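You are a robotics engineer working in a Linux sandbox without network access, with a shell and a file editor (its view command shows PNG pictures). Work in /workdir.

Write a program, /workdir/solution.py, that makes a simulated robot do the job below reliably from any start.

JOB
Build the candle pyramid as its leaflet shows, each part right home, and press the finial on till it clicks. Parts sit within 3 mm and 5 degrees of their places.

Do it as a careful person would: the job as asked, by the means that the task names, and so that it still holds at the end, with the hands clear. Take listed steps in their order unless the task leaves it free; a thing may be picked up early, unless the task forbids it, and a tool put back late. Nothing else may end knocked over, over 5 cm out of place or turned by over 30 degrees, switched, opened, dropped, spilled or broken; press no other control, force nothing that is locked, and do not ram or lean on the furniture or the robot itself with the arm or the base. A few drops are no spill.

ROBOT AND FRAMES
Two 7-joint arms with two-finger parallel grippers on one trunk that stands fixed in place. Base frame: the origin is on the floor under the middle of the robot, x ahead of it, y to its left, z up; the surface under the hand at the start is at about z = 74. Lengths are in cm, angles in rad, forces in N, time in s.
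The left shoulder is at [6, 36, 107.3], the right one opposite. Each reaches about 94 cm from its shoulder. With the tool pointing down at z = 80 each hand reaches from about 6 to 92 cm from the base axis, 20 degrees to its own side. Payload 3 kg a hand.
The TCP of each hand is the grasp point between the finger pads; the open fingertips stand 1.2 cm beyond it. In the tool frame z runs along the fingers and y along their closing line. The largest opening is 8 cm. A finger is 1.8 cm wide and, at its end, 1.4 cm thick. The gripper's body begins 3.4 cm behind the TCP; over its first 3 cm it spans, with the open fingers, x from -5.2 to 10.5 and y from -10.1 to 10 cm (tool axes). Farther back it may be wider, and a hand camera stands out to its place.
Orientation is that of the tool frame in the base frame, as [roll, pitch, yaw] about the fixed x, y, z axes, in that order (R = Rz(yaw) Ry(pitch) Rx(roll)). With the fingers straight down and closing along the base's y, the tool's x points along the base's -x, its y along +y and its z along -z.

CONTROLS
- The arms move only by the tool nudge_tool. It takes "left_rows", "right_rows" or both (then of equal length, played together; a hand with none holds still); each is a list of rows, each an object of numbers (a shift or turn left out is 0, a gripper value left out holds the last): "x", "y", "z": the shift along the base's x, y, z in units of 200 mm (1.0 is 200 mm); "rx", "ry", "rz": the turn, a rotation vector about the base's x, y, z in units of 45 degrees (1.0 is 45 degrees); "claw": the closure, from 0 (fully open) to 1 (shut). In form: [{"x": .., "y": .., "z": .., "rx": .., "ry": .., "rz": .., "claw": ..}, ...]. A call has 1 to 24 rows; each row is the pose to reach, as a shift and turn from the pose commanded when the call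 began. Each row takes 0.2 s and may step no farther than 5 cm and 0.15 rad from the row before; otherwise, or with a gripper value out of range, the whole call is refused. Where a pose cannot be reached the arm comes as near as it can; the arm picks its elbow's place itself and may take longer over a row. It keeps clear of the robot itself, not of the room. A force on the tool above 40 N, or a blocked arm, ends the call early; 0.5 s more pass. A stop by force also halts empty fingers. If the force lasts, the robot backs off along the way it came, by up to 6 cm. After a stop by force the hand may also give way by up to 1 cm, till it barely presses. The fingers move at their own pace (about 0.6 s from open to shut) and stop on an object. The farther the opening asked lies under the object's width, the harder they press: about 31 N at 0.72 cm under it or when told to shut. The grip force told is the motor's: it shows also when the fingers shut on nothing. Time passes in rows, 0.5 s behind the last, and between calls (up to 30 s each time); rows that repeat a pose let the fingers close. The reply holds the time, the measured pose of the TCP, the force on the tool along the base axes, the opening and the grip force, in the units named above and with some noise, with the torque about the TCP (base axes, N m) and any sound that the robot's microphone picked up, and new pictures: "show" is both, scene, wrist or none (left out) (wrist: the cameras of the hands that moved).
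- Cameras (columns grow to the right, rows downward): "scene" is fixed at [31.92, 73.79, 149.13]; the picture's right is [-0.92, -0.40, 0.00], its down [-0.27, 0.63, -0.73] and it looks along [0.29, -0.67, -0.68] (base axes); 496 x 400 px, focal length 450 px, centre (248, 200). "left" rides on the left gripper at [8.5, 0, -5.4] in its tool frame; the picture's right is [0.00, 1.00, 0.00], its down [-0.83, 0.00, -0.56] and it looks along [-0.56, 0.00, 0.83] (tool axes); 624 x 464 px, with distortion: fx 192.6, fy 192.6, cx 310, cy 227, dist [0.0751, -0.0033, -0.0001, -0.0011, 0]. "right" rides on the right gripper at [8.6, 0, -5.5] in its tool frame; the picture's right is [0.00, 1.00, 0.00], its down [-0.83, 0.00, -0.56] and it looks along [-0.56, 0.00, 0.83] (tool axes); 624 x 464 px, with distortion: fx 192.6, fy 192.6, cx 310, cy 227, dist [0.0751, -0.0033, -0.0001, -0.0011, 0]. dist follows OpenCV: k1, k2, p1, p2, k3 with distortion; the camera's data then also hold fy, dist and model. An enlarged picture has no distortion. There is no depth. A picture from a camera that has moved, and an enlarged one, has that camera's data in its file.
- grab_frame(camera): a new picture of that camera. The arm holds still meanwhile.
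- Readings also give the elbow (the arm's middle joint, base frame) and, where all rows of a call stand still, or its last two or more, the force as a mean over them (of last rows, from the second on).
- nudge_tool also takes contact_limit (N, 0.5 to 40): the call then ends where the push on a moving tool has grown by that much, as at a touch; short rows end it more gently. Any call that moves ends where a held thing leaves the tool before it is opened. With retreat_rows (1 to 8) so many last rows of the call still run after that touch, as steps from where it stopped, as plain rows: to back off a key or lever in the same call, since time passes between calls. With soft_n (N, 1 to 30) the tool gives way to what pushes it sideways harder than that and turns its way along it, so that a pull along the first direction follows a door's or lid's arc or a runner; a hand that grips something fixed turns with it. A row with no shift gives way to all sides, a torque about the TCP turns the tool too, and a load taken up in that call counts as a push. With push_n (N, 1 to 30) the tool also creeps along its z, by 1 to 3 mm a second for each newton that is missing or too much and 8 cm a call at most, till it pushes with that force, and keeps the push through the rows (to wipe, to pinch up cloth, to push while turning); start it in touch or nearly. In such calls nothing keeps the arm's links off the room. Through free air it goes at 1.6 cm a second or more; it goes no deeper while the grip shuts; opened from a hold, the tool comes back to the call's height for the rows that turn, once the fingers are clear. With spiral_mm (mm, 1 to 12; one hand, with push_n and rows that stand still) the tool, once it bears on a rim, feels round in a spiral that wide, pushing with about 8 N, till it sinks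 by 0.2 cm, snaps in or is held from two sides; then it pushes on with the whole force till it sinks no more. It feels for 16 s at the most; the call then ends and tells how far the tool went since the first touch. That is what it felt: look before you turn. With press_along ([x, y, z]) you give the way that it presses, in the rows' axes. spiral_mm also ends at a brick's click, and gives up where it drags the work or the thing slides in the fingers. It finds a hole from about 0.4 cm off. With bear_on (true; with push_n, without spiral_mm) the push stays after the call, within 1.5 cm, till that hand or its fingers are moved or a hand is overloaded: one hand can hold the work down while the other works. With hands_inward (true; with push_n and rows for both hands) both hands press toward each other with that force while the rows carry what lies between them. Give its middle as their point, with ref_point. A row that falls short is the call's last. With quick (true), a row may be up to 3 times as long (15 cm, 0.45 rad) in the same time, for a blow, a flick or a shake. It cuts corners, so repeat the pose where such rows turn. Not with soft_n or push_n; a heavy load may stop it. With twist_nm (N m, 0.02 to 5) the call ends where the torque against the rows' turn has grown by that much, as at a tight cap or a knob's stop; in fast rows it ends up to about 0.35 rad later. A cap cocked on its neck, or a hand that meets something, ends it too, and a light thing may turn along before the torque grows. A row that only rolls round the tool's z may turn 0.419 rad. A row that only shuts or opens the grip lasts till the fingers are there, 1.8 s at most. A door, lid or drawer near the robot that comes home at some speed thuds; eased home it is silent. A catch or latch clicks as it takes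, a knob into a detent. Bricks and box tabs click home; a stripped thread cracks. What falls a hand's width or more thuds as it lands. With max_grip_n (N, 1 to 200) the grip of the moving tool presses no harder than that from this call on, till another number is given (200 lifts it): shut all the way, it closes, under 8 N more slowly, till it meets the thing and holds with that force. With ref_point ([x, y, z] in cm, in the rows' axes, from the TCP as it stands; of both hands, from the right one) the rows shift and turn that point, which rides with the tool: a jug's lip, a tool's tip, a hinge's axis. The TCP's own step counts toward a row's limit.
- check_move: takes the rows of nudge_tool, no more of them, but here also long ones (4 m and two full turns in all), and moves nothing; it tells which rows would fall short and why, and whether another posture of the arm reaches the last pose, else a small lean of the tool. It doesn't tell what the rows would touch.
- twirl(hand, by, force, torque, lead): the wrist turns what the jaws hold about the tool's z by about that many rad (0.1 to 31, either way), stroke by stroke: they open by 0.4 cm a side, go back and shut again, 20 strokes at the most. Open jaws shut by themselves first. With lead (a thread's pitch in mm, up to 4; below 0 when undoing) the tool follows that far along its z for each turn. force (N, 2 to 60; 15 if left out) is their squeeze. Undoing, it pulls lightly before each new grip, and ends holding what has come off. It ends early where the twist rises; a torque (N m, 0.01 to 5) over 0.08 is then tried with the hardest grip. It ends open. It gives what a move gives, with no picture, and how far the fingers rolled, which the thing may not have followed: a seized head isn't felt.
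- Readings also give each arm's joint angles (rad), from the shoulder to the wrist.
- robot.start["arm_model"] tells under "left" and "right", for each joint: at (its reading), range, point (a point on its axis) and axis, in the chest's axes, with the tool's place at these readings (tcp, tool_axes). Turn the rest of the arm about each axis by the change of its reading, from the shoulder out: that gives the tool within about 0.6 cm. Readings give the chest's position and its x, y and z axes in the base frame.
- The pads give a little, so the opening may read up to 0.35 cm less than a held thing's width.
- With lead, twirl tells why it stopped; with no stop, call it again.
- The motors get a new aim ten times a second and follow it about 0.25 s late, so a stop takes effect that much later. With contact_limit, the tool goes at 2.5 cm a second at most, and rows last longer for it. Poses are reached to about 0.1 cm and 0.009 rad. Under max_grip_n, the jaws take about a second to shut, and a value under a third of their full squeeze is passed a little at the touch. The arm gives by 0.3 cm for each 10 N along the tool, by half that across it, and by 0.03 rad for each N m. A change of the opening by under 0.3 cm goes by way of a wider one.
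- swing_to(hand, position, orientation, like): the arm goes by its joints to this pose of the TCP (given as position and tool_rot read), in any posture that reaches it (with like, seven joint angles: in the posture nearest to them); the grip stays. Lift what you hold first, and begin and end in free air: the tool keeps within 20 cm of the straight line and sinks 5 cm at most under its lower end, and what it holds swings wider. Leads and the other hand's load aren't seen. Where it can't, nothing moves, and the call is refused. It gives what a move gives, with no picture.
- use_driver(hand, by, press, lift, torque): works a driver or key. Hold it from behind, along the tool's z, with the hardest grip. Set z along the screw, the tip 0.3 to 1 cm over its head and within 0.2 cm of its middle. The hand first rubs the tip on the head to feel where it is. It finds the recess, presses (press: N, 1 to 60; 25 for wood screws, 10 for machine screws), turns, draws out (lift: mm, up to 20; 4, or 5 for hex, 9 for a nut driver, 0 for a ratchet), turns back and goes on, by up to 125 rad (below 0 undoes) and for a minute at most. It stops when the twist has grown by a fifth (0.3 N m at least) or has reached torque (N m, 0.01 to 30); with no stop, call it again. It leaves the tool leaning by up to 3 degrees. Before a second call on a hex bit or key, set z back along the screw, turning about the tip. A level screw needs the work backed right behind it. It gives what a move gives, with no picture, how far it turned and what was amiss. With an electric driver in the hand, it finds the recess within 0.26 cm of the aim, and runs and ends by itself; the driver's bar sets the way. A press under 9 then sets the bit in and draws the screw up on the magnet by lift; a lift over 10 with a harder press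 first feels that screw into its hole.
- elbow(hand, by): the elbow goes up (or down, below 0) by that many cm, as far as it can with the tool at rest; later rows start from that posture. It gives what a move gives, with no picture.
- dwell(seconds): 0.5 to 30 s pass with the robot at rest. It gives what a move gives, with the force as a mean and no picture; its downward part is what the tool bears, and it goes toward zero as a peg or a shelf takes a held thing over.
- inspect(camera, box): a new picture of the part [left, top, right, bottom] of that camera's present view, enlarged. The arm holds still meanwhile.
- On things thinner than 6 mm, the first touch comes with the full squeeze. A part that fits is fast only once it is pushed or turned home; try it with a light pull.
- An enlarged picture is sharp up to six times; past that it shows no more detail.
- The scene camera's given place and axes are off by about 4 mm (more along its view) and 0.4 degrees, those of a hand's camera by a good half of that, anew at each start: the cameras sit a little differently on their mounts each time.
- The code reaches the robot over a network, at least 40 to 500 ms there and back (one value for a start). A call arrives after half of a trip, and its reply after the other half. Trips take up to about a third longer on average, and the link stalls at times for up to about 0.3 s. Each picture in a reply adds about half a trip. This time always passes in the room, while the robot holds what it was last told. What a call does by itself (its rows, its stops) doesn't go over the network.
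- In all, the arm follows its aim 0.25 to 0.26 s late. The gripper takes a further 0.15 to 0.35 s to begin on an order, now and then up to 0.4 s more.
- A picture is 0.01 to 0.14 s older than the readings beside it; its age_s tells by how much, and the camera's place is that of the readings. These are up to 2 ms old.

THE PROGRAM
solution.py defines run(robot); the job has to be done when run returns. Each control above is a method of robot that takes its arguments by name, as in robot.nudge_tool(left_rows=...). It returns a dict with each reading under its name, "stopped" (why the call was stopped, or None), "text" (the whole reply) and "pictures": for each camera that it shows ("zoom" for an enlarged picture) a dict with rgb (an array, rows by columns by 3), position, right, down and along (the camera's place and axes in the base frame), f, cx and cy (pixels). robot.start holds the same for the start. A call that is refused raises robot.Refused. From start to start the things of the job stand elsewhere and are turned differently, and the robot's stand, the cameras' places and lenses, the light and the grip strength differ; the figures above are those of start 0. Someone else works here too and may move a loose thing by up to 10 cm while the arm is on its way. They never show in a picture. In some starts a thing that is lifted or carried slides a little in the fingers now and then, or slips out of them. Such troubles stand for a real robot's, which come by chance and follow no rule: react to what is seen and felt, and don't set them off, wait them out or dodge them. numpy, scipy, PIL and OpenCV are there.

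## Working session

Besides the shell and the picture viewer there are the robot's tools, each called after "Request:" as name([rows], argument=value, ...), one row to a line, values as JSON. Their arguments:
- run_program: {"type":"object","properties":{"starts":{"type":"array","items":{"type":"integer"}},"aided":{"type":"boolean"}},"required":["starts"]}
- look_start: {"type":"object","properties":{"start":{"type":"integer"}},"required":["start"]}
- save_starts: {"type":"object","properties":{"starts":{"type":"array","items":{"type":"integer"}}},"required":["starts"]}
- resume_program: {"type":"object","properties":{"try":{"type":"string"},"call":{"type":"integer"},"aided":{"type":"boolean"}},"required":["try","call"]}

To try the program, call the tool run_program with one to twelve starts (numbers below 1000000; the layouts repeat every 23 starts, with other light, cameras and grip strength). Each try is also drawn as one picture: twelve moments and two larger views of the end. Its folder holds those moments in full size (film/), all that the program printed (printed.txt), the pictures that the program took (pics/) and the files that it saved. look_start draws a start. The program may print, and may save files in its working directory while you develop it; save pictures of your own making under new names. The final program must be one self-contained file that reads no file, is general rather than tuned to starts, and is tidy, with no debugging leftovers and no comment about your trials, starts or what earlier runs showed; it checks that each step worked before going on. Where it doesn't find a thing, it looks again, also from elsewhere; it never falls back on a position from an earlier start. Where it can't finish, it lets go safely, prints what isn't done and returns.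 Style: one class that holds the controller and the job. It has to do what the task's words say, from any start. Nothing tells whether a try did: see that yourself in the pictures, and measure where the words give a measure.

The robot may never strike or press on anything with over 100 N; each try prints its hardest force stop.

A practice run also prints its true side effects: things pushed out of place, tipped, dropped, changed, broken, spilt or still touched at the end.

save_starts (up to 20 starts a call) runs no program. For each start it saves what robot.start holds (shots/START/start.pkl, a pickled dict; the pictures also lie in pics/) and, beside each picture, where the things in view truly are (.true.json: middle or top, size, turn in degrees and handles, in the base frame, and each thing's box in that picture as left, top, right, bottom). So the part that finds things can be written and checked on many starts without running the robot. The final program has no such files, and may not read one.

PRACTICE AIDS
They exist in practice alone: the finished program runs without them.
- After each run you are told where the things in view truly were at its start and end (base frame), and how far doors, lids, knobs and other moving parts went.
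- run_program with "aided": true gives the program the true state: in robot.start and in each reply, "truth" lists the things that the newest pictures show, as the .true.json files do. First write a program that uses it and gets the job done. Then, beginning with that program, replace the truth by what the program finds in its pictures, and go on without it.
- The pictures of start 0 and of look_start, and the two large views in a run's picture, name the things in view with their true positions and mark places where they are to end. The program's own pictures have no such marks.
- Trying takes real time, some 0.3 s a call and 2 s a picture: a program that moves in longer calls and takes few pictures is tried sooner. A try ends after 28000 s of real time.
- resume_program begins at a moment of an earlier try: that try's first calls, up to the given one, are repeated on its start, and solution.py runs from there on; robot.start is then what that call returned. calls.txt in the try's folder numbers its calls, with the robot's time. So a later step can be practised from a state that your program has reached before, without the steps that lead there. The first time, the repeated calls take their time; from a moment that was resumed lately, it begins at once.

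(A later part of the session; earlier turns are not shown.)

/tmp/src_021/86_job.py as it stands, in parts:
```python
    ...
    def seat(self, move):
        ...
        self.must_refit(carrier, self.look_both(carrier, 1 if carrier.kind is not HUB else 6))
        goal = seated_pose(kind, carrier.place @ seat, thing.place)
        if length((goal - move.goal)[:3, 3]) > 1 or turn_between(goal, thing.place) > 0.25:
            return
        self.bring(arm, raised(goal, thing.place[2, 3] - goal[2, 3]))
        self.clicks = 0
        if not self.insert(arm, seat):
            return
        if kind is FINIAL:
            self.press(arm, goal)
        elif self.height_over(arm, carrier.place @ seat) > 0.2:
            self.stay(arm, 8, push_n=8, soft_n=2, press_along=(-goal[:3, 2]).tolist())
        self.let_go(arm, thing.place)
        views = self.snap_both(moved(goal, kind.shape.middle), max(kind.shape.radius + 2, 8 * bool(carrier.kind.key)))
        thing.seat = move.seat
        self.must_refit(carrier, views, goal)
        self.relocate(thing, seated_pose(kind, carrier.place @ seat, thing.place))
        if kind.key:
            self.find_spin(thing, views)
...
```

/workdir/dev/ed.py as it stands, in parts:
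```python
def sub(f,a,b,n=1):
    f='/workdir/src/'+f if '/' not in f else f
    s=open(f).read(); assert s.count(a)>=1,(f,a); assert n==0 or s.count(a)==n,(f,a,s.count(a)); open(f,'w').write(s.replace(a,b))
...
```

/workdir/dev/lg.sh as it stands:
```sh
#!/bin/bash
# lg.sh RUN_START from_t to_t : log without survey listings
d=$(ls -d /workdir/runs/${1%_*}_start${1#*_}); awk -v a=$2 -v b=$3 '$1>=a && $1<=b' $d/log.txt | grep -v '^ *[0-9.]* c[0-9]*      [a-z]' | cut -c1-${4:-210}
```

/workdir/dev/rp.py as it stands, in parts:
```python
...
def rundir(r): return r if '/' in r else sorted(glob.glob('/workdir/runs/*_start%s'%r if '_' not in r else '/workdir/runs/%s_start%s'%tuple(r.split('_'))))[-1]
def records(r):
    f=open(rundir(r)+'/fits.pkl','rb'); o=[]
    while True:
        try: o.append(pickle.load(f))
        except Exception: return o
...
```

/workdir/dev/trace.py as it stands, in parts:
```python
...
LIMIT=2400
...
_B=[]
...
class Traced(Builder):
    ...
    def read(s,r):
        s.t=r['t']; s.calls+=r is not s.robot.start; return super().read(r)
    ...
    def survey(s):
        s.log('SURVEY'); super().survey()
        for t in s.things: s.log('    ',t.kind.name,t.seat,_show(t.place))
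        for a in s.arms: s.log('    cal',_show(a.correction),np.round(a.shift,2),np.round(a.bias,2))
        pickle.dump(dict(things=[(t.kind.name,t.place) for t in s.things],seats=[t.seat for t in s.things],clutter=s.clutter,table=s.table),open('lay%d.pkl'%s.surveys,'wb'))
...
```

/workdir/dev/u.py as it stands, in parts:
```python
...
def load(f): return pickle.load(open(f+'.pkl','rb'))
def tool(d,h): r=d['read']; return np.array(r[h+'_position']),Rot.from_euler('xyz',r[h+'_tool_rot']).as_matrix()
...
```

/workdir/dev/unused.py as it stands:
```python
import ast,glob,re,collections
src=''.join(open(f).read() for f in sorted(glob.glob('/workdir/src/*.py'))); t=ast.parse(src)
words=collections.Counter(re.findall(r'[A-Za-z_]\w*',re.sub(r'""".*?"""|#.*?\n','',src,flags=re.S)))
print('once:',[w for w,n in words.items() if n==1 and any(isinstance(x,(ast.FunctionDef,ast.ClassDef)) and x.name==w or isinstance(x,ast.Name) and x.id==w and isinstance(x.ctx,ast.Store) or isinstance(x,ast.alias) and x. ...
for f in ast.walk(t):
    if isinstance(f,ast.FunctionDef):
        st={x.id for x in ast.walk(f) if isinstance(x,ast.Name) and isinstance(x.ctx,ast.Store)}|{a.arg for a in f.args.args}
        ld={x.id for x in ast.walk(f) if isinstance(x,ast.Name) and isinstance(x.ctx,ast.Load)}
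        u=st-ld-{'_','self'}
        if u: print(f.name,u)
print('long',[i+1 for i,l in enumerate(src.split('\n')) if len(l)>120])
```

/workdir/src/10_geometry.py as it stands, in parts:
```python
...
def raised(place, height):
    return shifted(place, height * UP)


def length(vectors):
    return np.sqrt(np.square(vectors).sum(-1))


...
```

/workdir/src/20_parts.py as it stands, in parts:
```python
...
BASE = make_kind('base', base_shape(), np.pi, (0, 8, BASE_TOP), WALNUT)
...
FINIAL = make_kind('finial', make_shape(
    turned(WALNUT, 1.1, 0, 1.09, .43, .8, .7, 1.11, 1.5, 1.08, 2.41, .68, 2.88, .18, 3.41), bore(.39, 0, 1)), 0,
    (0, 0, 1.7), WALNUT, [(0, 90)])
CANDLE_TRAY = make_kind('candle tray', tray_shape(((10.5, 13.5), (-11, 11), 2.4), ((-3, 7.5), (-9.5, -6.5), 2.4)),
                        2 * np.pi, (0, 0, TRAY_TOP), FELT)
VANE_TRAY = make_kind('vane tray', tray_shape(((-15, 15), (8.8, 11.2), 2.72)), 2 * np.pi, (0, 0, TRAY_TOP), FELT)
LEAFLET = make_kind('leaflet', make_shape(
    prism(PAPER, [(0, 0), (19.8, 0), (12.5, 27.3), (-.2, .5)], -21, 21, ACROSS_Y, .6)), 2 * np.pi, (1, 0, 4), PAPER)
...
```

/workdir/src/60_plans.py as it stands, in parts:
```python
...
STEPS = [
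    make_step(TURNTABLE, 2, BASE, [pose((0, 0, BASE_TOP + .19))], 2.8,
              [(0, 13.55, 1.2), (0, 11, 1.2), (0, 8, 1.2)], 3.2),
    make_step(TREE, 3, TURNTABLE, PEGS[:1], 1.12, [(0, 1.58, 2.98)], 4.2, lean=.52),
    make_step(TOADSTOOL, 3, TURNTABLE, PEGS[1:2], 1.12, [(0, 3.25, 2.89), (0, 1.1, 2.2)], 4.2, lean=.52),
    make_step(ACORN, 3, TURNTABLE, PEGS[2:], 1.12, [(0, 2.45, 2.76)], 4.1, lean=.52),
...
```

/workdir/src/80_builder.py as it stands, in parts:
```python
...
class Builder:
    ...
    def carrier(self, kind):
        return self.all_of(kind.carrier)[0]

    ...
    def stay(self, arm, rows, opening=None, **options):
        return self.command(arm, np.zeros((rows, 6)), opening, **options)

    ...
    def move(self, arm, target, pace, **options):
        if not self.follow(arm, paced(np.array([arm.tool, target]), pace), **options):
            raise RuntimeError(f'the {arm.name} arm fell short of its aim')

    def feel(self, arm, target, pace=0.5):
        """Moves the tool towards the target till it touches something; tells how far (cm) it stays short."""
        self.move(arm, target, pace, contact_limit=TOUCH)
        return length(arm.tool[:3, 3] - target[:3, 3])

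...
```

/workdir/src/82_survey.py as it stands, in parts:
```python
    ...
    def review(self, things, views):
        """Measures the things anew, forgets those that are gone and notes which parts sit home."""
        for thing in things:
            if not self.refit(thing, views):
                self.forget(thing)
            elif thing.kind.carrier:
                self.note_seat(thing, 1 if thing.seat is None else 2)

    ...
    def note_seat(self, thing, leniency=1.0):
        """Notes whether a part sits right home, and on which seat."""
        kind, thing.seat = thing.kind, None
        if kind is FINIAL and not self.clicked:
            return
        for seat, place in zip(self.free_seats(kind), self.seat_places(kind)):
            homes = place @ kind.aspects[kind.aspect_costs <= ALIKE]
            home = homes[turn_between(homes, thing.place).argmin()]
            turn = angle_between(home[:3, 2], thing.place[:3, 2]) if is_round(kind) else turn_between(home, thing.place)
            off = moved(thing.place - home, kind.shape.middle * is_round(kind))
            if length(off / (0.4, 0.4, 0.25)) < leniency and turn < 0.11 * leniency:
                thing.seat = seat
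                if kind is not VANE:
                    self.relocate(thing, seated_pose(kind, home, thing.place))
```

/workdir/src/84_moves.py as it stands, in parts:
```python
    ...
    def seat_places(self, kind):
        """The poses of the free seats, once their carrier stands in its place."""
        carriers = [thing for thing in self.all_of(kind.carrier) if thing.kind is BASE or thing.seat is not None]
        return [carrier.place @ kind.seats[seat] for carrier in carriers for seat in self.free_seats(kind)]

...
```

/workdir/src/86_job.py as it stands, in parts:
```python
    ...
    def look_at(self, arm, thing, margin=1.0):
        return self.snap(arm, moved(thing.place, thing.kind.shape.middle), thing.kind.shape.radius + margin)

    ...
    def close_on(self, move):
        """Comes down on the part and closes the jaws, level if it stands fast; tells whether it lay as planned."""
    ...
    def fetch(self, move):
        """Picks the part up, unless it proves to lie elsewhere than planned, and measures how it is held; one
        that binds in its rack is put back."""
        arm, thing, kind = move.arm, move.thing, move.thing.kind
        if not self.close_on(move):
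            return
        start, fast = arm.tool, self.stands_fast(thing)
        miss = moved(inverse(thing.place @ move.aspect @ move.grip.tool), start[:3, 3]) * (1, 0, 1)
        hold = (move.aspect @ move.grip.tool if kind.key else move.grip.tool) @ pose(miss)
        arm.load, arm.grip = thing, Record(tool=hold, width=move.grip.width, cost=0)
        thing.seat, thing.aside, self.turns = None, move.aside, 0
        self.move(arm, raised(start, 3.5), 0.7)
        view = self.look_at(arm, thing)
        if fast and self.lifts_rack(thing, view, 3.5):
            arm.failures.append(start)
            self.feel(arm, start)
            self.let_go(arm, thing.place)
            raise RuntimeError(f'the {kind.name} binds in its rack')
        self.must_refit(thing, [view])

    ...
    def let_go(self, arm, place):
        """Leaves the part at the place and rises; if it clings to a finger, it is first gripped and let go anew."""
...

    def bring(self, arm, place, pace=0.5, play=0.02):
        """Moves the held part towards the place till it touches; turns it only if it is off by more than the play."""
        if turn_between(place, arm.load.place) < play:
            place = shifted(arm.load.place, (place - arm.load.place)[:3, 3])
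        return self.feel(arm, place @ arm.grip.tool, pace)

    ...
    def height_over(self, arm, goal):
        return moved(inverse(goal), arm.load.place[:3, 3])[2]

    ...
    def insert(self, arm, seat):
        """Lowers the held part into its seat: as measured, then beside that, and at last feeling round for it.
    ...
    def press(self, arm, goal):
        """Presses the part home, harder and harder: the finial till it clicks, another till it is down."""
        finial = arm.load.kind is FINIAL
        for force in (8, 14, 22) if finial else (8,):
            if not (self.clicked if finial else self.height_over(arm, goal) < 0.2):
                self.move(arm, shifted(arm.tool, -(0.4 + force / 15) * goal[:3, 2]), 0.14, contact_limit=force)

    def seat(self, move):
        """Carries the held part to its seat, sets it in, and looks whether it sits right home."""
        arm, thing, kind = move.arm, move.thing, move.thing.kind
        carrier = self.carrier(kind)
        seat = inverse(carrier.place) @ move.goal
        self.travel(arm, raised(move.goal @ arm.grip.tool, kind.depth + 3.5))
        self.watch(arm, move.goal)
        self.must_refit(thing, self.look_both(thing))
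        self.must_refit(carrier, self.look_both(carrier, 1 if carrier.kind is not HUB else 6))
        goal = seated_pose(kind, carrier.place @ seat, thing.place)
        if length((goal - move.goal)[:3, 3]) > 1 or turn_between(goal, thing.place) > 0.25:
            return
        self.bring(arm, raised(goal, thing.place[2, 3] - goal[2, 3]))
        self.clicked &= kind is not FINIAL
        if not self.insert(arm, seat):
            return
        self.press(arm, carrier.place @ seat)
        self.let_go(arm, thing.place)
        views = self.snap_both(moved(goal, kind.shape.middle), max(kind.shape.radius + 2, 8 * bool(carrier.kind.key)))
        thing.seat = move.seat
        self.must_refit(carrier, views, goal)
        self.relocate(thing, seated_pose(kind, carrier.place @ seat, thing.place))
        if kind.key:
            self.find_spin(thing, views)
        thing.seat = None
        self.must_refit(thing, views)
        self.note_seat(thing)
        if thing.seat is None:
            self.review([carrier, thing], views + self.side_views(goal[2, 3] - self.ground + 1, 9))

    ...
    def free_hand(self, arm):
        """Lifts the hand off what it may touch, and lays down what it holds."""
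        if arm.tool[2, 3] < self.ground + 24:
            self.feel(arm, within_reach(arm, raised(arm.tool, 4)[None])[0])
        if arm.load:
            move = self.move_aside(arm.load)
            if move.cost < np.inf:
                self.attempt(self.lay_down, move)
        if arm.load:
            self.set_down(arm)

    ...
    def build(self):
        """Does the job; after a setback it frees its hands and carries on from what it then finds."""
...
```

```bash
cd /workdir && cat > /tmp/e.py <<'EOF'
exec(open('/workdir/dev/ed.py').read())
sub('86_job.py', '''        that binds in its rack is put back."""
        arm, thing, kind = move.arm, move.thing, move.thing.kind
        if not self.close_on(move):
''', '''        that binds in its rack is put back. A finial that rests on its seat is first pressed where it is."""
        arm, thing, kind = move.arm, move.thing, move.thing.kind
        self.clicked &= kind is not FINIAL
        if not self.close_on(move):
''')
sub('86_job.py', '''        thing.seat, thing.aside, self.turns = None, move.aside, 0
        self.move(arm, raised(start, 3.5), 0.7)
''', '''        thing.seat, thing.aside, self.turns = None, move.aside, 0
        if kind is FINIAL and length((move.goal - thing.place)[:3, 3]) < 1 and move.seat is not None:
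            self.press(arm, move.goal)
            if not self.clicked:
                self.feel(arm, raised(start, 0.5), 0.14)
        if self.leaves_finial(arm):
            return
        self.move(arm, raised(start, 3.5), 0.7)
''')
sub('86_job.py', '''    def bring(self, arm, place, pace=0.5, play=0.02):
''', '''    def leaves_finial(self, arm):
        """Lets go of a held finial that has clicked on, as all that spins now hangs from it; tells whether it did."""
        thing = arm.load
        if not (thing and thing.kind is FINIAL and self.clicked):
            return False
        if self.height_over(arm, self.carrier(FINIAL).place @ FINIAL.seats[0]) > 0.2:
            self.feel(arm, raised(arm.tool, -4), 0.14)
        self.let_go(arm, thing.place)
        self.review([thing], [self.look_at(arm, thing)])
        return True

    def bring(self, arm, place, pace=0.5, play=0.02):
''')
sub('86_job.py', '''        self.clicked &= kind is not FINIAL
        if not self.insert(arm, seat):
            return
''', '''        if not self.insert(arm, seat):
            self.leaves_finial(arm)
            return
''')
sub('86_job.py', '''        if arm.tool[2, 3] < self.ground + 24:
            self.feel(arm, within_reach''', '''        if not self.leaves_finial(arm) and arm.tool[2, 3] < self.ground + 24:
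            self.feel(arm, within_reach''')
sub('82_survey.py', '''        if kind is FINIAL and not self.clicked:
            return
''', '''        if kind is FINIAL:
            leniency = 3 * self.clicked
''')
sub('82_survey.py', '''"""Notes whether a part sits right home, and on which seat."""''', '''"""Notes whether a part sits right home, and on which seat; for the finial it is the click that tells."""''')
EOF
python /tmp/e.py; python dev/unused.py; cat dev/build.sh; cat dev/trace.py; ls dev; cat dev/resume*.py 2>/dev/null | head -80
```

```text
once: ['SimpleNamespace', 'inv', '__init__', 'run']
long []
#!/bin/bash
# build.sh [dev-tail ...] : concatenates src (and dev tails) into solution.py
cd /workdir; cat src/*.py "$@" > solution.py; python -c "import ast;ast.parse(open('solution.py').read())" && wc -l solution.py


import pickle, time, traceback, warnings
warnings.filterwarnings('ignore',message='Gimbal')
LIMIT=2400
class Cut(BaseException): pass
_register=register
def register(view,*a):
    old=view.place; _register(view,*a); _B[0].log('   reg',np.round((view.place-old)[:3,3],2))
_B=[]
def _show(T): return '(%.2f %.2f %.2f | %.1f %.1f %.1f)'%(*T[:3,3],*np.degrees(Rotation.from_matrix(T[:3,:3]).as_euler('xyz')))
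_judged=judged_fit; _FITS=[]
def judged_fit(*a,**k):
    f=_judged(*a,**k); _FITS.append(f); return f
class Traced(Builder):
    def __init__(s,robot):
        s.f=open('log.txt','w'); s.d=open('fits.pkl','wb'); s.t=0; s.n=0; s.calls=0; s.fits=0; s.brief=[]; s.quiet=False; super().__init__(robot)
    def log(s,*a): print('%6.1f c%d'%(s.t,s.calls),*a,file=s.f,flush=True)
    def read(s,r):
        s.t=r['t']; s.calls+=r is not s.robot.start; return super().read(r)
    def attempt(s,action,*a):
        if s.t>LIMIT: raise Cut('time')
        def logged():
            try: action(*a)
            except Exception as e:
                s.log('SETBACK',repr(e)[:200], '' if isinstance(e,RuntimeError) else traceback.format_exc()); s.stalls=getattr(s,'stalls',[])+[sum(t.seat is not None for t in s.things)]
                if len(s.stalls)>3 and s.stalls[-1]<=s.stalls[-4]: raise Cut('stuck')
                raise
        return super().attempt(logged)
    def advance(s):
        if s.t>LIMIT: raise Cut('time')
        super().advance()
    def straighten(s,arm,c):
        old=arm.joints; n=s.calls; super().straighten(arm,c)
        if s.calls>n: s.log('   straighten',arm.name,'%.1f'%c,np.round(old,1),np.round(arm.joints,1))
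    def clings(s,arm,thing):
        global likeness
        keep=likeness; got=[]
        def likeness(*a): got.append(keep(*a)); return got[-1]
        try: r=super().clings(arm,thing)
        finally: likeness=keep
        s.log('  CLINGS' if r else '  free',thing.kind.name,np.round(got[0],2))
        return r
    def sound(s,p): s.log('  sound',np.round(p)); return super().sound(p)
    def find_spin(s,thing,views):
        old=thing.place; super().find_spin(thing,views); s.log('  spin',thing.kind.name,'%.1f'%np.degrees(wrapped(heading(thing.place)-heading(old))))
    def secure(s,a): s.log('  SECURE',a.load.kind.name,a.opening); super().secure(a); s.log('  SECURE held',a.opening)
    def command(s,arm,steps,opening=None,**o):
        rob=s.robot; s.last=None
        class Spy:
            def nudge_tool(_,**k): s.last=rob.nudge_tool(**k); return s.last
            def __getattr__(_,n): return getattr(rob,n)
        s.robot=Spy()
        try: return super().command(arm,steps,opening,**o)
        finally:
            s.robot=rob; r=s.last
            if r:
                extra=[l[:200] for l in r['text'].split('\n') if l.strip() and not l.startswith(('left_','right_','chest','t:','left joints','right joints','stops so far'))]
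                extra=['TOUCH'+l[14:18] if 'as much as was asked' in l else l for l in extra]
                if extra or (o and set(o)!={'contact_limit'}) or (opening and len(steps)==2 and not steps.any()): s.log('   cmd',arm.name[0],len(steps),o,_show(arm.tool),'F',r[arm.name+'_force'],'w',arm.opening,r[arm.name+'_gripper_force'],*extra)
    def snap(s,*a):
        v=super().snap(*a); v.index=s.n; s.n+=1; s.calls+=1; return v
    def state(s): return dict(things=[(t.kind.name,t.place,t.seat) for t in s.things],ground=s.ground,arms=[dict(tool=a.tool,opening=a.opening,joints=a.joints,tone=a.tone,correction=a.correction,shift=a.shift,bias=a.bias,load=[k for k,t in enumerate(s.things) if t is a.load],grip=a.grip and (a.grip.tool,a.grip.width)) for a in s.arms])
    def dump(s,what,views,**k):
        pickle.dump(dict(what=what,t=s.t,**s.state(),views=[dict(index=v.index,arm=v.arm.name,place=v.place,given=v.given,reading=v.reading,f=v.f,centre=v.centre,hands=[(0 if h is FINGER else 1 if h is PALM else 2,p) for h,p in v.hands]) for v in views],**k),s.d); s.d.flush(); s.fits+=1
    def refit(s,thing,views,about=None):
        s.dump('refit',views,thing=[k for k,t in enumerate(s.things) if t is thing][0],about=about); old=thing.place; _FITS.clear(); ok=super().refit(thing,views,about)
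        s.log('  fit#%d'%(s.fits-1),thing.kind.name,'held' if s.holder(thing) else 'loose' if thing.seat is None else 'seated','OK' if ok else 'FAILED',['%.2f/%.2f'%(f.score,f.quality) for f in _FITS],'sh %.1f'%_FITS[0].shown,'d',np.round(thing.place[:3,3]-old[:3,3],2),np.round(np.degrees(turn_of(thing.place@inverse(old))),1),_show(thing.place))
        return ok
    def take_stock(s,views):
        s.dump('stock',views); super().take_stock(views); s.log('stock#%d'%(s.fits-1),'missing',[k.name for k in (BASE,VANE_TRAY,CANDLE_TRAY,LEAFLET,*STEPS) if s.missing(k)])
    def survey(s):
        s.log('SURVEY'); super().survey()
        for t in s.things: s.log('    ',t.kind.name,t.seat,_show(t.place))
        for a in s.arms: s.log('    cal',_show(a.correction),np.round(a.shift,2),np.round(a.bias,2))
        pickle.dump(dict(things=[(t.kind.name,t.place) for t in s.things],seats=[t.seat for t in s.things],clutter=s.clutter,table=s.table),open('lay%d.pkl'%s.surveys,'wb'))
    def act(s,name,m):
        s.log(name.upper(),m.thing.kind.name,m.arm.name,'cost %.1f'%m.cost,'seat',m.seat,'aside' if m.aside else '','grip',_show(m.grip.tool),'skew %.2f'%m.skew,'asp',_show(m.aspect)[16:],'goal',_show(m.goal),'cpu %.0f'%time.process_time())
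        try: getattr(Builder,name)(s,m)
        except Exception as e: s.log('TROUBLE',repr(e)); raise
    def shove(s,m): s.log('TURN',m.thing.kind.name,m.arm.name,'%.0f cost %.1f'%(np.degrees(turn_of(m.places[-1]@inverse(m.places[0]))[2]),m.cost)); super().shove(m)
    def set_down(s,a): s.log('SET_DOWN',a.load.kind.name); super().set_down(a)
    def review(s,*a): s.log('REVIEW'); super().review(*a)
    def fetch(s,m): s.act('fetch',m)
    def seat(s,m): s.act('seat',m)
    def lay_down(s,m): s.act('lay_down',m)
    def note_seat(s,thing,*a):
        old=thing.place; was=thing.seat; super().note_seat(thing,*a)
        if was is None and thing.seat is None and length((old[:3,3]-s.centre())[:2])>12: return
        if not a or thing.seat is None and was is not None: s.log('  NOTE',thing.kind.name,thing.seat,'off',np.round(old[:3,3]-thing.place[:3,3],2),'%.1f deg'%np.degrees(turn_between(old,thing.place)))
    def bring(s,arm,place,*a):
        r=super().bring(arm,place,*a)
        s.log('   bring',a,'rest',np.round((arm.load.place-place)[:3,3],2),'%.1f deg'%np.degrees(turn_between(arm.load.place,place))); return r
    def take_post(s,arm,point,*a):
        ok=super().take_post(arm,point,*a); s.log('   post',arm.name,ok,np.round((arm.tool@arm.lens.mount)[:3,3]-point),np.round(arm.joints,1)); return ok
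    def travel(s,arm,target,*a,**k):
        super().travel(arm,target,*a,**k); s.log('   travel',arm.name,_show(arm.tool),np.round(arm.joints,1),'planned',np.round(solve_arm(arm,arm.tool[None])[0][0],1))
def run(robot):
    b=Traced(robot); _B.append(b)
    try: b.build()
    except Cut as e: print('CUT',e)
    except Exception: print(traceback.format_exc()[-400:]); b.log(traceback.format_exc())
    print('t %.0f cpu %.0f'%(b.t,time.process_time()))
base.py
build.sh
cal0.py
clut.py
e.py
ed.py
ev.sh
exp_assembly.py
ins.py
lay0.pkl
lay1.pkl
lay10.pkl
lay11.pkl
lay12.pkl
lay13.pkl
lay14.pkl
lay15.pkl
lay16.pkl
lay17.pkl
lay18.pkl
lay19.pkl
lay2.pkl
lay20.pkl
lay21.pkl
lay22.pkl
lay3.pkl
lay4.pkl
lay5.pkl
lay6.pkl
lay7.pkl
lay8.pkl
lay9.pkl
lg.sh
load.py
maps.py
mfit.py
mock.py
mock0.py
mosaic.py
old.py
ortho.py
pic.py
rp.py
stray.py
sv.py
t_end.py
t_find.py
t_find2.py
t_flip.py
t_hard.py
t_hub.py
t_hub2.py
t_miss.py
t_plan.py
t_reg.py
t_search.py
t_stock.py
t_take.py
tail_noise.py
tail_survey.py
tile.py
trace.py
u.py
unused.py
wedge.py
```

```bash
cd /workdir && cat > /tmp/e.py <<'EOF'
exec(open('/workdir/dev/ed.py').read())
sub('86_job.py', '''        if kind is FINIAL and length((move.goal - thing.place)[:3, 3]) < 1 and move.seat is not None:
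            self.press(arm, move.goal)
''', '''        if kind is FINIAL and any(length((seat - thing.place)[:3, 3]) < 1 for seat in self.seat_places(kind)):
            self.press(arm, self.seat_places(kind)[0])
''')
EOF
python /tmp/e.py; cat dev/t_end.py | head -40; cat dev/exp_assembly.py | head -30; grep -n "def make_arm" -A32 src/50_arms.py; sed -n 1,40p dev/t_plan.py; ls runs/032_start201 | head -20; sed -n 694,700p runs/032_start201/calls.txt | cut -c1-150
```

```text
"""t_end.py N : state at the end of a mock; why loose parts can't be taken; picture of the height map"""
exec(open('/workdir/dev/t_take.py').read().split("for st in")[0])
def ended(st,f=None):
    b=Mock(Fake(st)); b.st=st; d=pickle.load(open(f or f'/tmp/end{st}.pkl','rb')); b.things=[Record(kind=KINDS[n],place=p,seat=s,aside=False) for (n,p),s in zip(d['things'],d.get('seats',[None]*99))]; b.clutter=d['clutter']; b.table=d['table']; b.out=['']; b.ground=float(b.clutter.min()); return b
def picture(b,name='/tmp/a.png'):
    h=b.heights()-b.ground; im=cv2.applyColorMap(np.uint8(np.clip(np.sqrt(np.maximum(h,0)/25),0,1)*255),cv2.COLORMAP_TURBO); im[~b.table]//=2
    im=im[60:340,20:620][::-1,::-1]; cv2.imwrite(name,cv2.resize(im,None,fx=2,fy=2,interpolation=cv2.INTER_NEAREST))
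if __name__=='__main__':
  for st in map(int,sys.argv[1:]):
    b=ended(st); picture(b)
    for t in b.loose(*STEPS): print(t.kind.name,show(t.place),'%.1f'%b.take_cost(t),why(b,t))
    print([(t.kind.name,show(t.place)) for t in b.all_of(BASE,VANE_TRAY,CANDLE_TRAY,LEAFLET)])
def run(robot):
    c=Ctl2(robot); L,R='left','right'; rad=np.radians
    def up(h,z=104): c.go(h,[c.cmd[h][0][0],c.cmd[h][0][1],z])
    def say(n,h):
        t=c.last['text']; extra=[l[:230] for l in t.split('\n') if not l.startswith(('left_','right_','chest','t:','left joints','right joints','stopped in row')) and l.strip()]
        print(n,np.round(c.last[h+'_position'],2).tolist(),'F',c.last[h+'_force'],'T',c.last[h+'_torque'],'w',c.last[h+'_width'],'S' if c.last['stopped'] else '',*extra)
    def go(h,p=None,Rm=None,**kw):
        import io,contextlib
        with contextlib.redirect_stdout(io.StringIO()): return c.go(h,p,Rm,**kw)
    def pick(n,h,T,Rm,claw,back=8,z=104):
        T=np.array(T,float); go(h,[T[0],T[1],z],Rm,claw=claw); go(h,T+[0,0,back]); go(h,T+[0,0,1.5],hold=1); go(h,T,step=.5,hold=1,contact_limit=8); say(n+' at',h)
        go(h,claw=1.0,hold=3); say(n+' shut',h); go(h,T+[0,0,2],step=1); up(h,z)
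    def still(h,**kw):
        c.last=robot.nudge_tool(**{h+'_rows':[{}]*4},**kw); c.cmd[h]=(c.pose(h)[0],c.cmd[h][1])
    def put(n,h,T,Rm,depth,z=104,push=10):
        T=np.array(T,float); go(h,[T[0],T[1],z],Rm); go(h,T+[0,0,depth+1],hold=2); c.at(h,T+[0,0,-2],5,n+'_over')
        go(h,T-[0,0,.4],step=.3,contact_limit=4); say(n+' touch %.2f'%(c.last[h+'_position'][2]-T[2]),h); c.cmd[h]=(c.cmd[h][0],Rm)
        if c.last[h+'_position'][2]-T[2]>.35:
            still(h,push_n=push,spiral_mm=4); say(n+' spiral %.2f'%(c.last[h+'_position'][2]-T[2]),h)
        still(h,push_n=push); say(n+' push %.2f'%(c.last[h+'_position'][2]-T[2]),h)
    def pull(n,h):
        p=c.cmd[h][0].copy(); Rm=c.cmd[h][1]; go(h,p+[0,0,.8],step=.2,contact_limit=5,hold=2); say(n+' pull',h); go(h,p+[0,0,.1],Rm,step=.3,contact_limit=12)
    def twist(n,h,a=.3):
        Rm=c.cmd[h][1]; p=c.cmd[h][0]; go(h,p+[0,0,.1],Rot.from_rotvec([0,0,a]).as_matrix()@Rm,twist_nm=.15,hold=2); say(n+' twist %s'%c.last[h+'_tool_rot'],h); c.at(h,B+[0,0,4],8,n+'_tw'); go(h,p,Rm,twist_nm=.15)
    def leave(h,claw,z=104): go(h,claw=claw,hold=3); go(h,c.cmd[h][0]+[0,0,3],step=1.5); up(h,z)
    def photo(n,h,yaw,zc=6,r=13,d=36): c.look(h,B+[0,0,zc],d,yaw,0.3,n,r)
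    B=np.array([65.95,10.08,76.19]); HL,HR=[50,36,106],[50,-30,106]
    # finial
    go(L,HL)
    pick('fin',R,[51.7,-.45,75.5],down(np.pi/2,-rad(45)),.45)
60:def make_arm(name, start):
61-    """An arm's kinematic model in the base frame and its camera, yet to be calibrated."""
62-    model, chest = start['arm_model'][name], frame(start['chest position'], start['chest axes'])
63-    axes, (low, high) = unit(model['axis']) @ chest[:3, :3].T, np.transpose(model['range'])
64-    margins = np.array([.08, .08, .08, .08, .08, .08, .25])
65-    picture = start['pictures'][name]
66-    lens = Record(f=picture['f'], centre=np.array([picture['cx'], picture['cy']]), dist=picture['dist'],
67-                  size=np.array(np.shape(picture['rgb'])[1::-1]),
68-                  mount=inverse(tool_pose(name, start)) @ camera_pose(picture))
69-    return Record(name=name, side=1 if name == 'left' else -1, at=np.array(model['at']), axes=axes,
70-                  points=moved(chest, np.array(model['point'])), crosses=np.cross(np.eye(3), axes[:, None]),
71-                  home=chest @ frame(model['tcp'], model['tool_axes']),
72-                  low=np.maximum(low + margins, [-9, -9, -9, 0.62, -2.3, 0.2, -9]),
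73-                  high=np.minimum(high - margins, [9, 9, 9, 9, 2.3, 9, 9]),
74-                  lens=lens, correction=np.eye(4), shift=np.zeros(3), bias=np.zeros(3), tone=None,
75-                  play=np.zeros(3), load=None, grip=None, failures=[], trail=[])
76-
77-
78-def arm_chain(arm, joints):
79-    """The tool's poses, and each joint's points and axes, for rows of joint angles."""
80-    turn, shift = np.tile(np.eye(3), (len(joints), 1, 1)), 0
81-    points, axes = np.empty((2, len(joints), 7, 3))
82-    for k, angle in enumerate((joints - arm.at).T[..., None, None]):
83-        points[:, k], axes[:, k] = turn @ arm.points[k] + shift, turn @ arm.axes[k]
84-        cross = arm.crosses[k]
85-        turn = turn @ (np.eye(3) + np.sin(angle) * cross + (1 - np.cos(angle)) * (cross @ cross))
86-        shift = points[:, k] - turn @ arm.points[k]
87-    tools = np.tile(np.eye(4), (len(joints), 1, 1))
88-    tools[:, :3, :3], tools[:, :3, 3] = turn, shift
89-    return tools @ arm.home, points, axes
90-
91-
92-def arm_balls(arm, joints):
"""t_plan.py RUN record# : builder in the state of that record, for planning"""
exec(open('/workdir/dev/rp.py').read().split("if __name__")[0])
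def state(r,n,lay=-1):
    d=records(r)[n]; d=dict(d,views=[]); b,_=restore(r,d)
    l=sorted(glob.glob(rundir(r)+'/lay*.pkl'))[lay]; x=pickle.load(open(l,'rb')); b.clutter=x['clutter']; b.table=x['table']; return b
def say(m): return 'inf' if m.cost==np.inf else '%s %s cost %.1f grip %s goal %s'%(m.thing.kind.name,m.arm.name,m.cost,show(m.grip.tool),show(m.goal) if hasattr(m,'goal') else '')
calls.txt
film
film.png
fits.pkl
lay1.pkl
lay2.pkl
log.txt
pics
printed.txt
solution.py
694 1335.9 s swing_to
695 1336.2 s inspect
696 1342.6 s nudge_tool
697 1345.7 s nudge_tool
698 1346.0 s inspect
699 1347.2 s nudge_tool
700 1349.8 s nudge_tool
```

```bash
cd /workdir && cat dev/rp.py | head -40; ls shots | tr '\n' ' '
```

```text
exec(open('/workdir/dev/load.py').read())
KINDS={k.name:k for k in [BASE,VANE_TRAY,CANDLE_TRAY,LEAFLET]+STEPS}
def rundir(r): return r if '/' in r else sorted(glob.glob('/workdir/runs/*_start%s'%r if '_' not in r else '/workdir/runs/%s_start%s'%tuple(r.split('_'))))[-1]
def records(r):
    f=open(rundir(r)+'/fits.pkl','rb'); o=[]
    while True:
        try: o.append(pickle.load(f))
        except Exception: return o
_st=pickle.load(open('/workdir/shots/0/start.pkl','rb'))
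def restore(r,d):
    """builder + views as they were at record d"""
    b=Builder(Record(start=_st)); pics=sorted(glob.glob(rundir(r)+'/pics/*_zoom.png'),key=lambda p:int(os.path.basename(p).split('_')[0]))
    b.things=[Record(kind=KINDS[n],place=p,seat=s,aside=False) for n,p,s in d['things']]; b.ground=d['ground']
    for a,x in zip(b.arms,d['arms']):
        vars(a).update({k:x[k] for k in('tool','opening','joints','tone','correction','shift','bias')}); a.load=b.things[x['load'][0]] if x['load'] else None
        a.grip=x['grip'] and Record(tool=x['grip'][0],width=x['grip'][1],cost=0)
    vs=[Record(arm=b.arms[v['arm']=='right'],reading=v['reading'],given=v['given'],place=v['place'],f=v['f'],centre=v['centre'],codes=None,ridges=None,surface=None,index=v['index'],
        image=cv2.GaussianBlur(cv2.imread(pics[v['index']])[:,:,::-1].copy(),(0,0),.8),hands=[((FINGER,PALM,FITTINGS)[k],p) for k,p in v['hands']]) for v in d['views']]
    mark_known(vs,[]); l=sorted(glob.glob(rundir(r)+'/lay*.pkl'))
    if l: x=pickle.load(open(l[0],'rb')); b.clutter=x['clutter']; b.table=x['table']
    return b,vs
if __name__=='__main__':
    r=sys.argv[1]; R=records(r); ims=[]
    for n in map(int,sys.argv[2:]):
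        d=R[n]; b,vs=restore(r,d); t=b.things[d['thing']]; old=t.place; ok=b.refit(t,vs,d['about']); print(n,t.kind.name,ok,show(old),show(t.place))
        if len(vs)>3: vs=sorted(vs,key=lambda v:-v.f/pixels_of(v,old[:3,3])[1]*in_picture(v,pixels_of(v,old[:3,3])[0]))[:2]
        for v in vs:
            im=draw(v,[(t.kind.shape,old)],1,b.bodies(t),(0,0,255)); im=draw(v,[(t.kind.shape,t.place)],1,b.bodies(t),(255,255,0),im); cv2.putText(im,'%d %s'%(n,t.kind.name),(3,20),0,.7,(0,255,255),2); ims.append(im)
    sheet(ims,min(4,len(ims)) if len(ims)>6 else min(3,len(ims)),w=468 if len(ims)>6 else 624)
0 1 10 11 12 13 14 15 16 17 18 19 2 20 21 22 23 24 25 3 4 46 5 6 7 8 9 
```

Request:
save_starts(starts=[201,191,194])

```text
shots/201: start.pkl, pics/000_scene.true.json, pics/000_right.true.json, pics/000_left.true.json
shots/191: start.pkl, pics/000_scene.true.json, pics/000_right.true.json, pics/000_left.true.json
shots/194: start.pkl, pics/000_scene.true.json, pics/000_right.true.json, pics/000_left.true.json
```

```bash
cd /workdir && export OMP_NUM_THREADS=1 && cat > dev/mkresume.py <<'EOF'
"""mkresume.py RUN_START record# : writes /tmp/resume.py, a tail (after trace.py) that goes on from that record's state"""
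exec(open('/workdir/dev/rp.py').read().split("if __name__")[0])
import base64, zlib
r,n=sys.argv[1],int(sys.argv[2]); d=records(r)[n]; d.pop('views')
st=pickle.load(open('/workdir/shots/%s/start.pkl'%r.split('_')[1],'rb')); st=dict(st,pictures={k:dict(v,rgb=np.zeros(np.shape(v['rgb']),np.uint8)) for k,v in st['pictures'].items()})
x=pickle.load(open(sorted(glob.glob(rundir(r)+'/lay*.pkl'))[int(sys.argv[3]) if len(sys.argv)>3 else 0],'rb'))
blob=base64.b64encode(zlib.compress(pickle.dumps((d,st,x['clutter'],x['table'])))).decode()
open('/tmp/resume.py','w').write('''
import base64, zlib
BLOB=%r
def run(robot):
    d,st,clutter,table=pickle.loads(zlib.decompress(base64.b64decode(BLOB)))
    class Proxy:
        start=st
        def __getattr__(_,n): return getattr(robot,n)
    b=Traced(Proxy()); _B.append(b); K={k.name:k for k in [BASE,VANE_TRAY,CANDLE_TRAY,LEAFLET,*STEPS]}
    b.things=[Record(kind=K[n],place=p,seat=s,aside=False) for n,p,s in d['things']]; b.ground=d['ground']; b.clutter=clutter; b.table=table; b.calibrated=True; b.surveys=1
    for a,x in zip(b.arms,d['arms']): vars(a).update({k:x[k] for k in('tone','correction','shift','bias')})
    b.stay(b.arms[0],1); skip=[1]; survey=b.survey
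    b.survey=lambda: skip.pop() if skip else survey()
    global LIMIT; LIMIT=b.t+400
    try: b.build()
    except Cut as e: print('CUT',e)
'''%blob); print(d['t'],d['what'],len(blob))
EOF
python dev/mkresume.py 032_201 230 && dev/build.sh dev/trace.py /tmp/resume.py; for r in 031_191 031_194; do dev/lg.sh $r 1160 1300 130 | grep -A3 REVIEW | tail -5; done
```

```text
1335.9 refit 19340
2459 solution.py
1249.0 c785 REVIEW
1249.0 c785   spin hub 0.0
1249.0 c785   fit#254 hub seated OK ['0.34/0.52'] sh 1.8 d [-0.03  0.04  0.02] [ 0.1 -0.1 -0. ] (76.01 1.73 90.57 | -0.1 0.3 -133.
1249.0 c785   fit#255 finial loose OK ['0.38/0.46', '0.39/0.47'] sh 3.9 d [ 0.03 -0.03  0.  ] [-0.5 -1.  -1.8] (76.05 1.80 92.43 |
--
1235.3 c759 REVIEW
1235.3 c759   spin turntable 0.0
1235.3 c759   fit#246 turntable seated OK ['0.59/0.66'] sh 2.6 d [ 0.02 -0.01 -0.07] [-0.3 -0.2 -0.4] (65.92 10.00 76.35 | -0.2 -0
1235.3 c759   fit#247 fir tree seated OK ['0.53/0.62'] sh 3.7 d [-0.02  0.11  0.03] [-0.2 -0.  -0.1] (69.93 9.79 77.15 | 0.2 -0.1 
```

Request:
resume_program(try="032_start201", call=695)

```text
start 201: the program ran to its end; ended at 1396 s after 27 calls; force stops 0; side effects: none; picture: runs/034_start201/film.png
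truly, at the start (base frame, cm): pyramid base middle [70.2, 10.1, 76.6], turned -88.0 degrees; turntable middle [91.5, 43.0, 82.5], turned -107.0 degrees; wooden fir tree middle [60.6, 47.8, 77.9], turned 178.0 degrees; wooden toadstool middle [71.4, 40.4, 77.2], turned -171.0 degrees; wooden acorn middle [56.4, 25.2, 77.5], turned 164.0 degrees; candle middle [81.0, 46.0, 78.1], turned -90.0 degrees; candle middle [81.0, 40.5, 78.1], turned -90.0 degrees; candle middle [81.0, 35.0, 78.1], turned -90.0 degrees; candle middle [81.0, 29.5, 78.1], turned -90.0 degrees; turned pillar middle [68.5, 29.5, 81.9], turned -90.0 degrees; turned pillar middle [74.5, 29.5, 81.9], turned -90.0 degrees; bridge bar middle [75.4, -22.3, 75.6], turned -3.0 degrees; vane hub middle [69.8, -38.5, 74.9], turned 140.0 degrees; vane middle [49.4, -13.5, 74.7], turned -90.0 degrees; vane middle [61.2, -12.5, 76.7], turned -90.0 degrees; vane middle [66.4, -12.5, 76.7], turned -90.0 degrees
truly, at the end (base frame, cm): pyramid base middle [70.2, 10.1, 76.6], turned -88.0 degrees; turntable middle [70.3, 10.1, 84.9], turned 150.0 degrees; wooden fir tree middle [72.2, 13.5, 80.2], turned -140.0 degrees; wooden toadstool middle [66.3, 10.1, 79.5], turned -155.0 degrees; wooden acorn middle [72.3, 6.6, 79.8], turned -126.0 degrees; candle middle [77.0, 4.7, 79.6], turned -164.0 degrees; candle middle [63.5, 15.4, 79.6], turned 13.0 degrees; candle middle [63.8, 4.4, 79.6], turned -75.0 degrees; candle middle [76.7, 15.8, 79.6], turned -133.0 degrees; turned pillar middle [70.0, 17.8, 81.7], turned 42.0 degrees; turned pillar middle [70.5, 2.2, 81.7], turned -46.0 degrees; bridge bar middle [70.2, 10.1, 87.9], turned -88.0 degrees; vane hub middle [70.3, 10.1, 91.4], turned -165.0 degrees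; vane middle [72.0, 16.9, 92.3], turned 75.0 degrees; vane middle [77.0, 12.0, 92.3], turned 15.0 degrees; vane middle [65.3, 15.0, 92.3], turned 135.0 degrees
The pyramid is built.
```

```bash
cd /workdir && cut -c1-190 runs/034_start201/log.txt | head -50; ls -d runs/03[3-9]*
```

```text
1337.5 c1 FETCH finial left cost 0.4 seat 0  grip (-0.00 0.00 2.85 | 180.0 0.0 180.0) skew 0.00 asp | 0.0 0.0 -165.0) goal (70.23 10.04 92.32 | -0.2 0.2 -74.5) cpu 3
1342.5 c2    travel right (45.96 -42.04 106.06 | 180.0 0.0 180.0) [-0.2 -0.4  0.1  2.5  0.   1.  -0.2] planned [-0.1 -0.4 -0.1  2.5 -0.   1.  -0.1]
1345.6 c3    travel left (70.22 10.07 102.25 | 179.6 -0.1 90.1) [ 0.3  0.5  0.1  1.5 -0.1  1.1 -1.1] planned [ 0.4  0.5  0.   1.5 -0.   1.1 -1.2]
1345.6 c3    travel left (70.22 10.07 102.25 | 179.6 -0.1 90.1) [ 0.3  0.5  0.1  1.5 -0.1  1.1 -1.1] planned [ 0.4  0.5  0.   1.5 -0.   1.1 -1.2]
1345.6 c4   fit#0 finial loose OK ['0.64/0.68'] sh 0.8 d [-0.01  0.05  0.05] [-1.1  0.5  0.6] (70.22 10.13 92.36 | -0.2 1.1 76.0)
1349.7 c7   fit#1 finial loose OK ['0.63/0.69'] sh 0.8 d [-0.02  0.05 -0.  ] [ 0.6 -0.3 -0.1] (70.20 10.18 92.35 | -0.4 0.5 75.9)
1356.1 c10    cmd l 2 {} (70.21 10.22 95.27 | 179.5 0.8 90.9) F [-0.1, -1.0, 0.5] w 2.04 22.4 heard: snap
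1357.7 c11    cmd l 2 {} (70.21 10.22 95.27 | 179.5 0.8 90.9) F [0.5, -0.2, 0.6] w 3.54 0.0
1357.7 c12   free finial [0.52 0.23 0.26]
1361.2 c14 REVIEW
1361.2 c14   fit#2 finial loose OK ['0.64/0.68'] sh 0.8 d [-0.   -0.05  0.04] [ 0.1  0.  -0.2] (70.20 10.13 92.39 | -0.3 0.3 75.7)
1365.6 c15    travel left (75.93 23.99 98.85 | 179.8 64.4 67.4) [-0.3  1.   0.4  1.   0.6  1.7 -2. ] planned [-0.2  1.   0.2  1.   0.9  1.8 -2.1]
1365.6 c15    post left True [ 9. 22. 10.] [-0.3  1.   0.4  1.   0.6  1.7 -2. ]
1371.4 c17    travel right (79.17 0.69 98.92 | 179.7 36.3 -96.3) [ 0.1  0.9  0.4  1.1  0.3  0.9 -1.3] planned [ 0.3  0.9  0.2  1.1  0.5  0.9 -1.4]
1371.4 c17    post right True [  8. -20.  15.] [ 0.1  0.9  0.4  1.1  0.3  0.9 -1.3]
1375.9 c20    straighten left 2.1 [-0.2  0.1  0.5  2.3  0.9  0.6 -1.7] [-0.2  0.1  0.5  2.3  0.9  0.6 -1.7]
1375.9 c20    travel left (58.30 15.24 99.63 | 179.9 36.7 106.4) [-0.2  0.1  0.5  2.3  0.9  0.6 -1.7] planned [ 0.3  0.   0.   2.3  1.   0.6 -1.8]
1375.9 c20    post left True [-15.  15.  16.] [-0.2  0.1  0.5  2.3  0.9  0.6 -1.7]
1383.4 c23    straighten right 27.5 [-0.  -0.3  0.6  2.5  1.   0.7 -1.5] [ 0.6 -0.3 -0.   2.5  0.8  0.6 -1.3]
1383.4 c23    travel right (47.20 -5.81 108.26 | -179.8 36.6 -106.3) [ 0.6 -0.3 -0.   2.5  0.8  0.6 -1.3] planned [ 0.6 -0.3 -0.   2.5  0.8  0.6 -1.3]
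1383.4 c23    post right True [-26. -26.  25.] [ 0.6 -0.3 -0.   2.5  0.8  0.6 -1.3]
1383.4 c24 REVIEW
1383.4 c24   spin turntable 0.0
1383.4 c24   fit#3 turntable seated OK ['0.67/0.74'] sh 2.4 d [ 0.01  0.06 -0.03] [-0.1 -0.2  0.2] (70.16 10.13 76.41 | 0.1 0.0 60.7)
1383.4 c24   fit#4 fir tree seated OK ['0.70/0.77'] sh 3.4 d [ 0.03 -0.02  0.06] [-0.   0.2  0.1] (72.15 13.60 77.21 | -0.2 -0.1 -106.4)
1383.4 c24   fit#5 toadstool seated OK ['0.38/0.50'] sh 2.5 d [0.02 0.04 0.04] [ 0.1  0.3 -0. ] (66.18 10.12 77.20 | -0.2 0.3 -44.7)
1383.4 c24   fit#6 acorn seated OK ['0.47/0.55'] sh 3.1 d [-0.03 -0.03  0.04] [-0.  -0.3  0.2] (72.18 6.66 77.20 | -0.3 -0.0 75.9)
1383.4 c24   fit#7 candle seated OK ['0.60/0.68'] sh 2.2 d [-0.02  0.01 -0.01] [ 0.  -0.1 -0.2] (76.88 4.80 76.39 | 0.0 -0.1 1.4)
1383.4 c24   fit#8 candle seated OK ['0.57/0.65'] sh 2.2 d [-0.01  0.04  0.03] [ 0.1  0.2 -0.1] (63.40 15.51 76.42 | -0.1 -0.2 -178.6)
1383.4 c24   fit#9 candle seated OK ['0.59/0.66'] sh 2.7 d [-0.07  0.    0.03] [ 0.1 -0.1  0. ] (63.67 4.41 76.43 | 0.0 0.0 -85.9)
1383.4 c24   fit#10 candle seated OK ['0.61/0.73'] sh 1.4 d [-0.01  0.    0.03] [0.3 0.1 0.1] (76.58 15.84 76.42 | -0.2 -0.1 -176.1)
1383.4 c24   fit#11 pillar seated OK ['0.62/0.69'] sh 2.1 d [-0.02 -0.03  0.01] [-0.1  0.   0.2] (69.92 17.90 74.87 | -0.1 0.1 46.5)
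1383.4 c24   fit#12 pillar seated OK ['0.58/0.63'] sh 2.3 d [-0.02 -0.01 -0.  ] [0.2 0.  0.2] (70.37 2.32 74.86 | 0.1 0.2 -45.4)
1383.4 c24   fit#13 bridge bar seated OK ['0.61/0.68'] sh 2.3 d [-0.01  0.03  0.01] [ 0.  -0.1 -0. ] (70.15 10.16 87.21 | 0.1 0.0 -88.4)
1383.4 c24   spin hub -0.3
1383.4 c24   fit#14 hub seated OK ['0.54/0.63'] sh 1.2 d [0.03 0.02 0.08] [-0.   0.  -0.4] (70.20 10.15 90.55 | 0.0 0.1 75.2)
1383.4 c24   fit#15 vane seated OK ['0.66/0.68'] sh 2.1 d [0.14 0.1  0.04] [-0.6 -1.  -0.7] (71.76 8.77 92.28 | 0.5 2.7 -45.5)
1383.4 c24   fit#16 vane seated OK ['0.71/0.75'] sh 2.4 d [ 0.04 -0.07  0.07] [-0.4 -0.8 -0.1] (69.68 8.13 92.38 | 0.7 3.3 -104.5)
1383.4 c24   fit#17 vane seated OK ['0.70/0.73'] sh 2.8 d [0.05 0.02 0.09] [ 0.9 -0.   0.5] (72.19 10.69 92.36 | 0.1 3.2 15.5)
1383.4 c24   fit#18 vane seated OK ['0.66/0.71'] sh 2.1 d [0.02 0.06 0.02] [0.3 1.3 0.2] (68.76 11.63 92.35 | 0.2 3.0 135.7)
1383.4 c24   fit#19 vane seated OK ['0.64/0.69'] sh 1.6 d [0.03 0.08 0.09] [ 0.9 -0.  -0.3] (70.72 12.13 92.37 | -0.4 3.2 75.7)
1383.4 c24   fit#20 vane seated OK ['0.68/0.72'] sh 2.2 d [ 0.09 -0.01  0.11] [-0.5  0.5  0.6] (68.21 9.59 92.38 | -0.4 3.3 -164.5)
1383.4 c24   fit#21 finial seated OK ['0.46/0.57'] sh 3.0 d [ 0.02 -0.01  0.06] [ 0.1 -0.1  0. ] (70.19 10.13 92.33 | -0.1 -0.1 75.8)
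1392.1 c26    straighten left 28.2 [-0.6 -0.5  0.4  2.5  0.2  1.  -0.3] [-0.1 -0.4 -0.   2.5 -0.   1.  -0.1]
1392.1 c26    travel left (46.08 41.97 105.95 | 179.7 0.1 -179.7) [-0.1 -0.4 -0.   2.5 -0.   1.  -0.1] planned [-0.1 -0.4 -0.   2.5 -0.   1.  -0.1]
1395.8 c27    travel right (45.94 -42.00 106.03 | 179.8 -0.2 179.8) [-0.2 -0.4  0.   2.5  0.   1.  -0.2] planned [-0.1 -0.4 -0.1  2.5 -0.   1.  -0.1]
runs/034_start201
```

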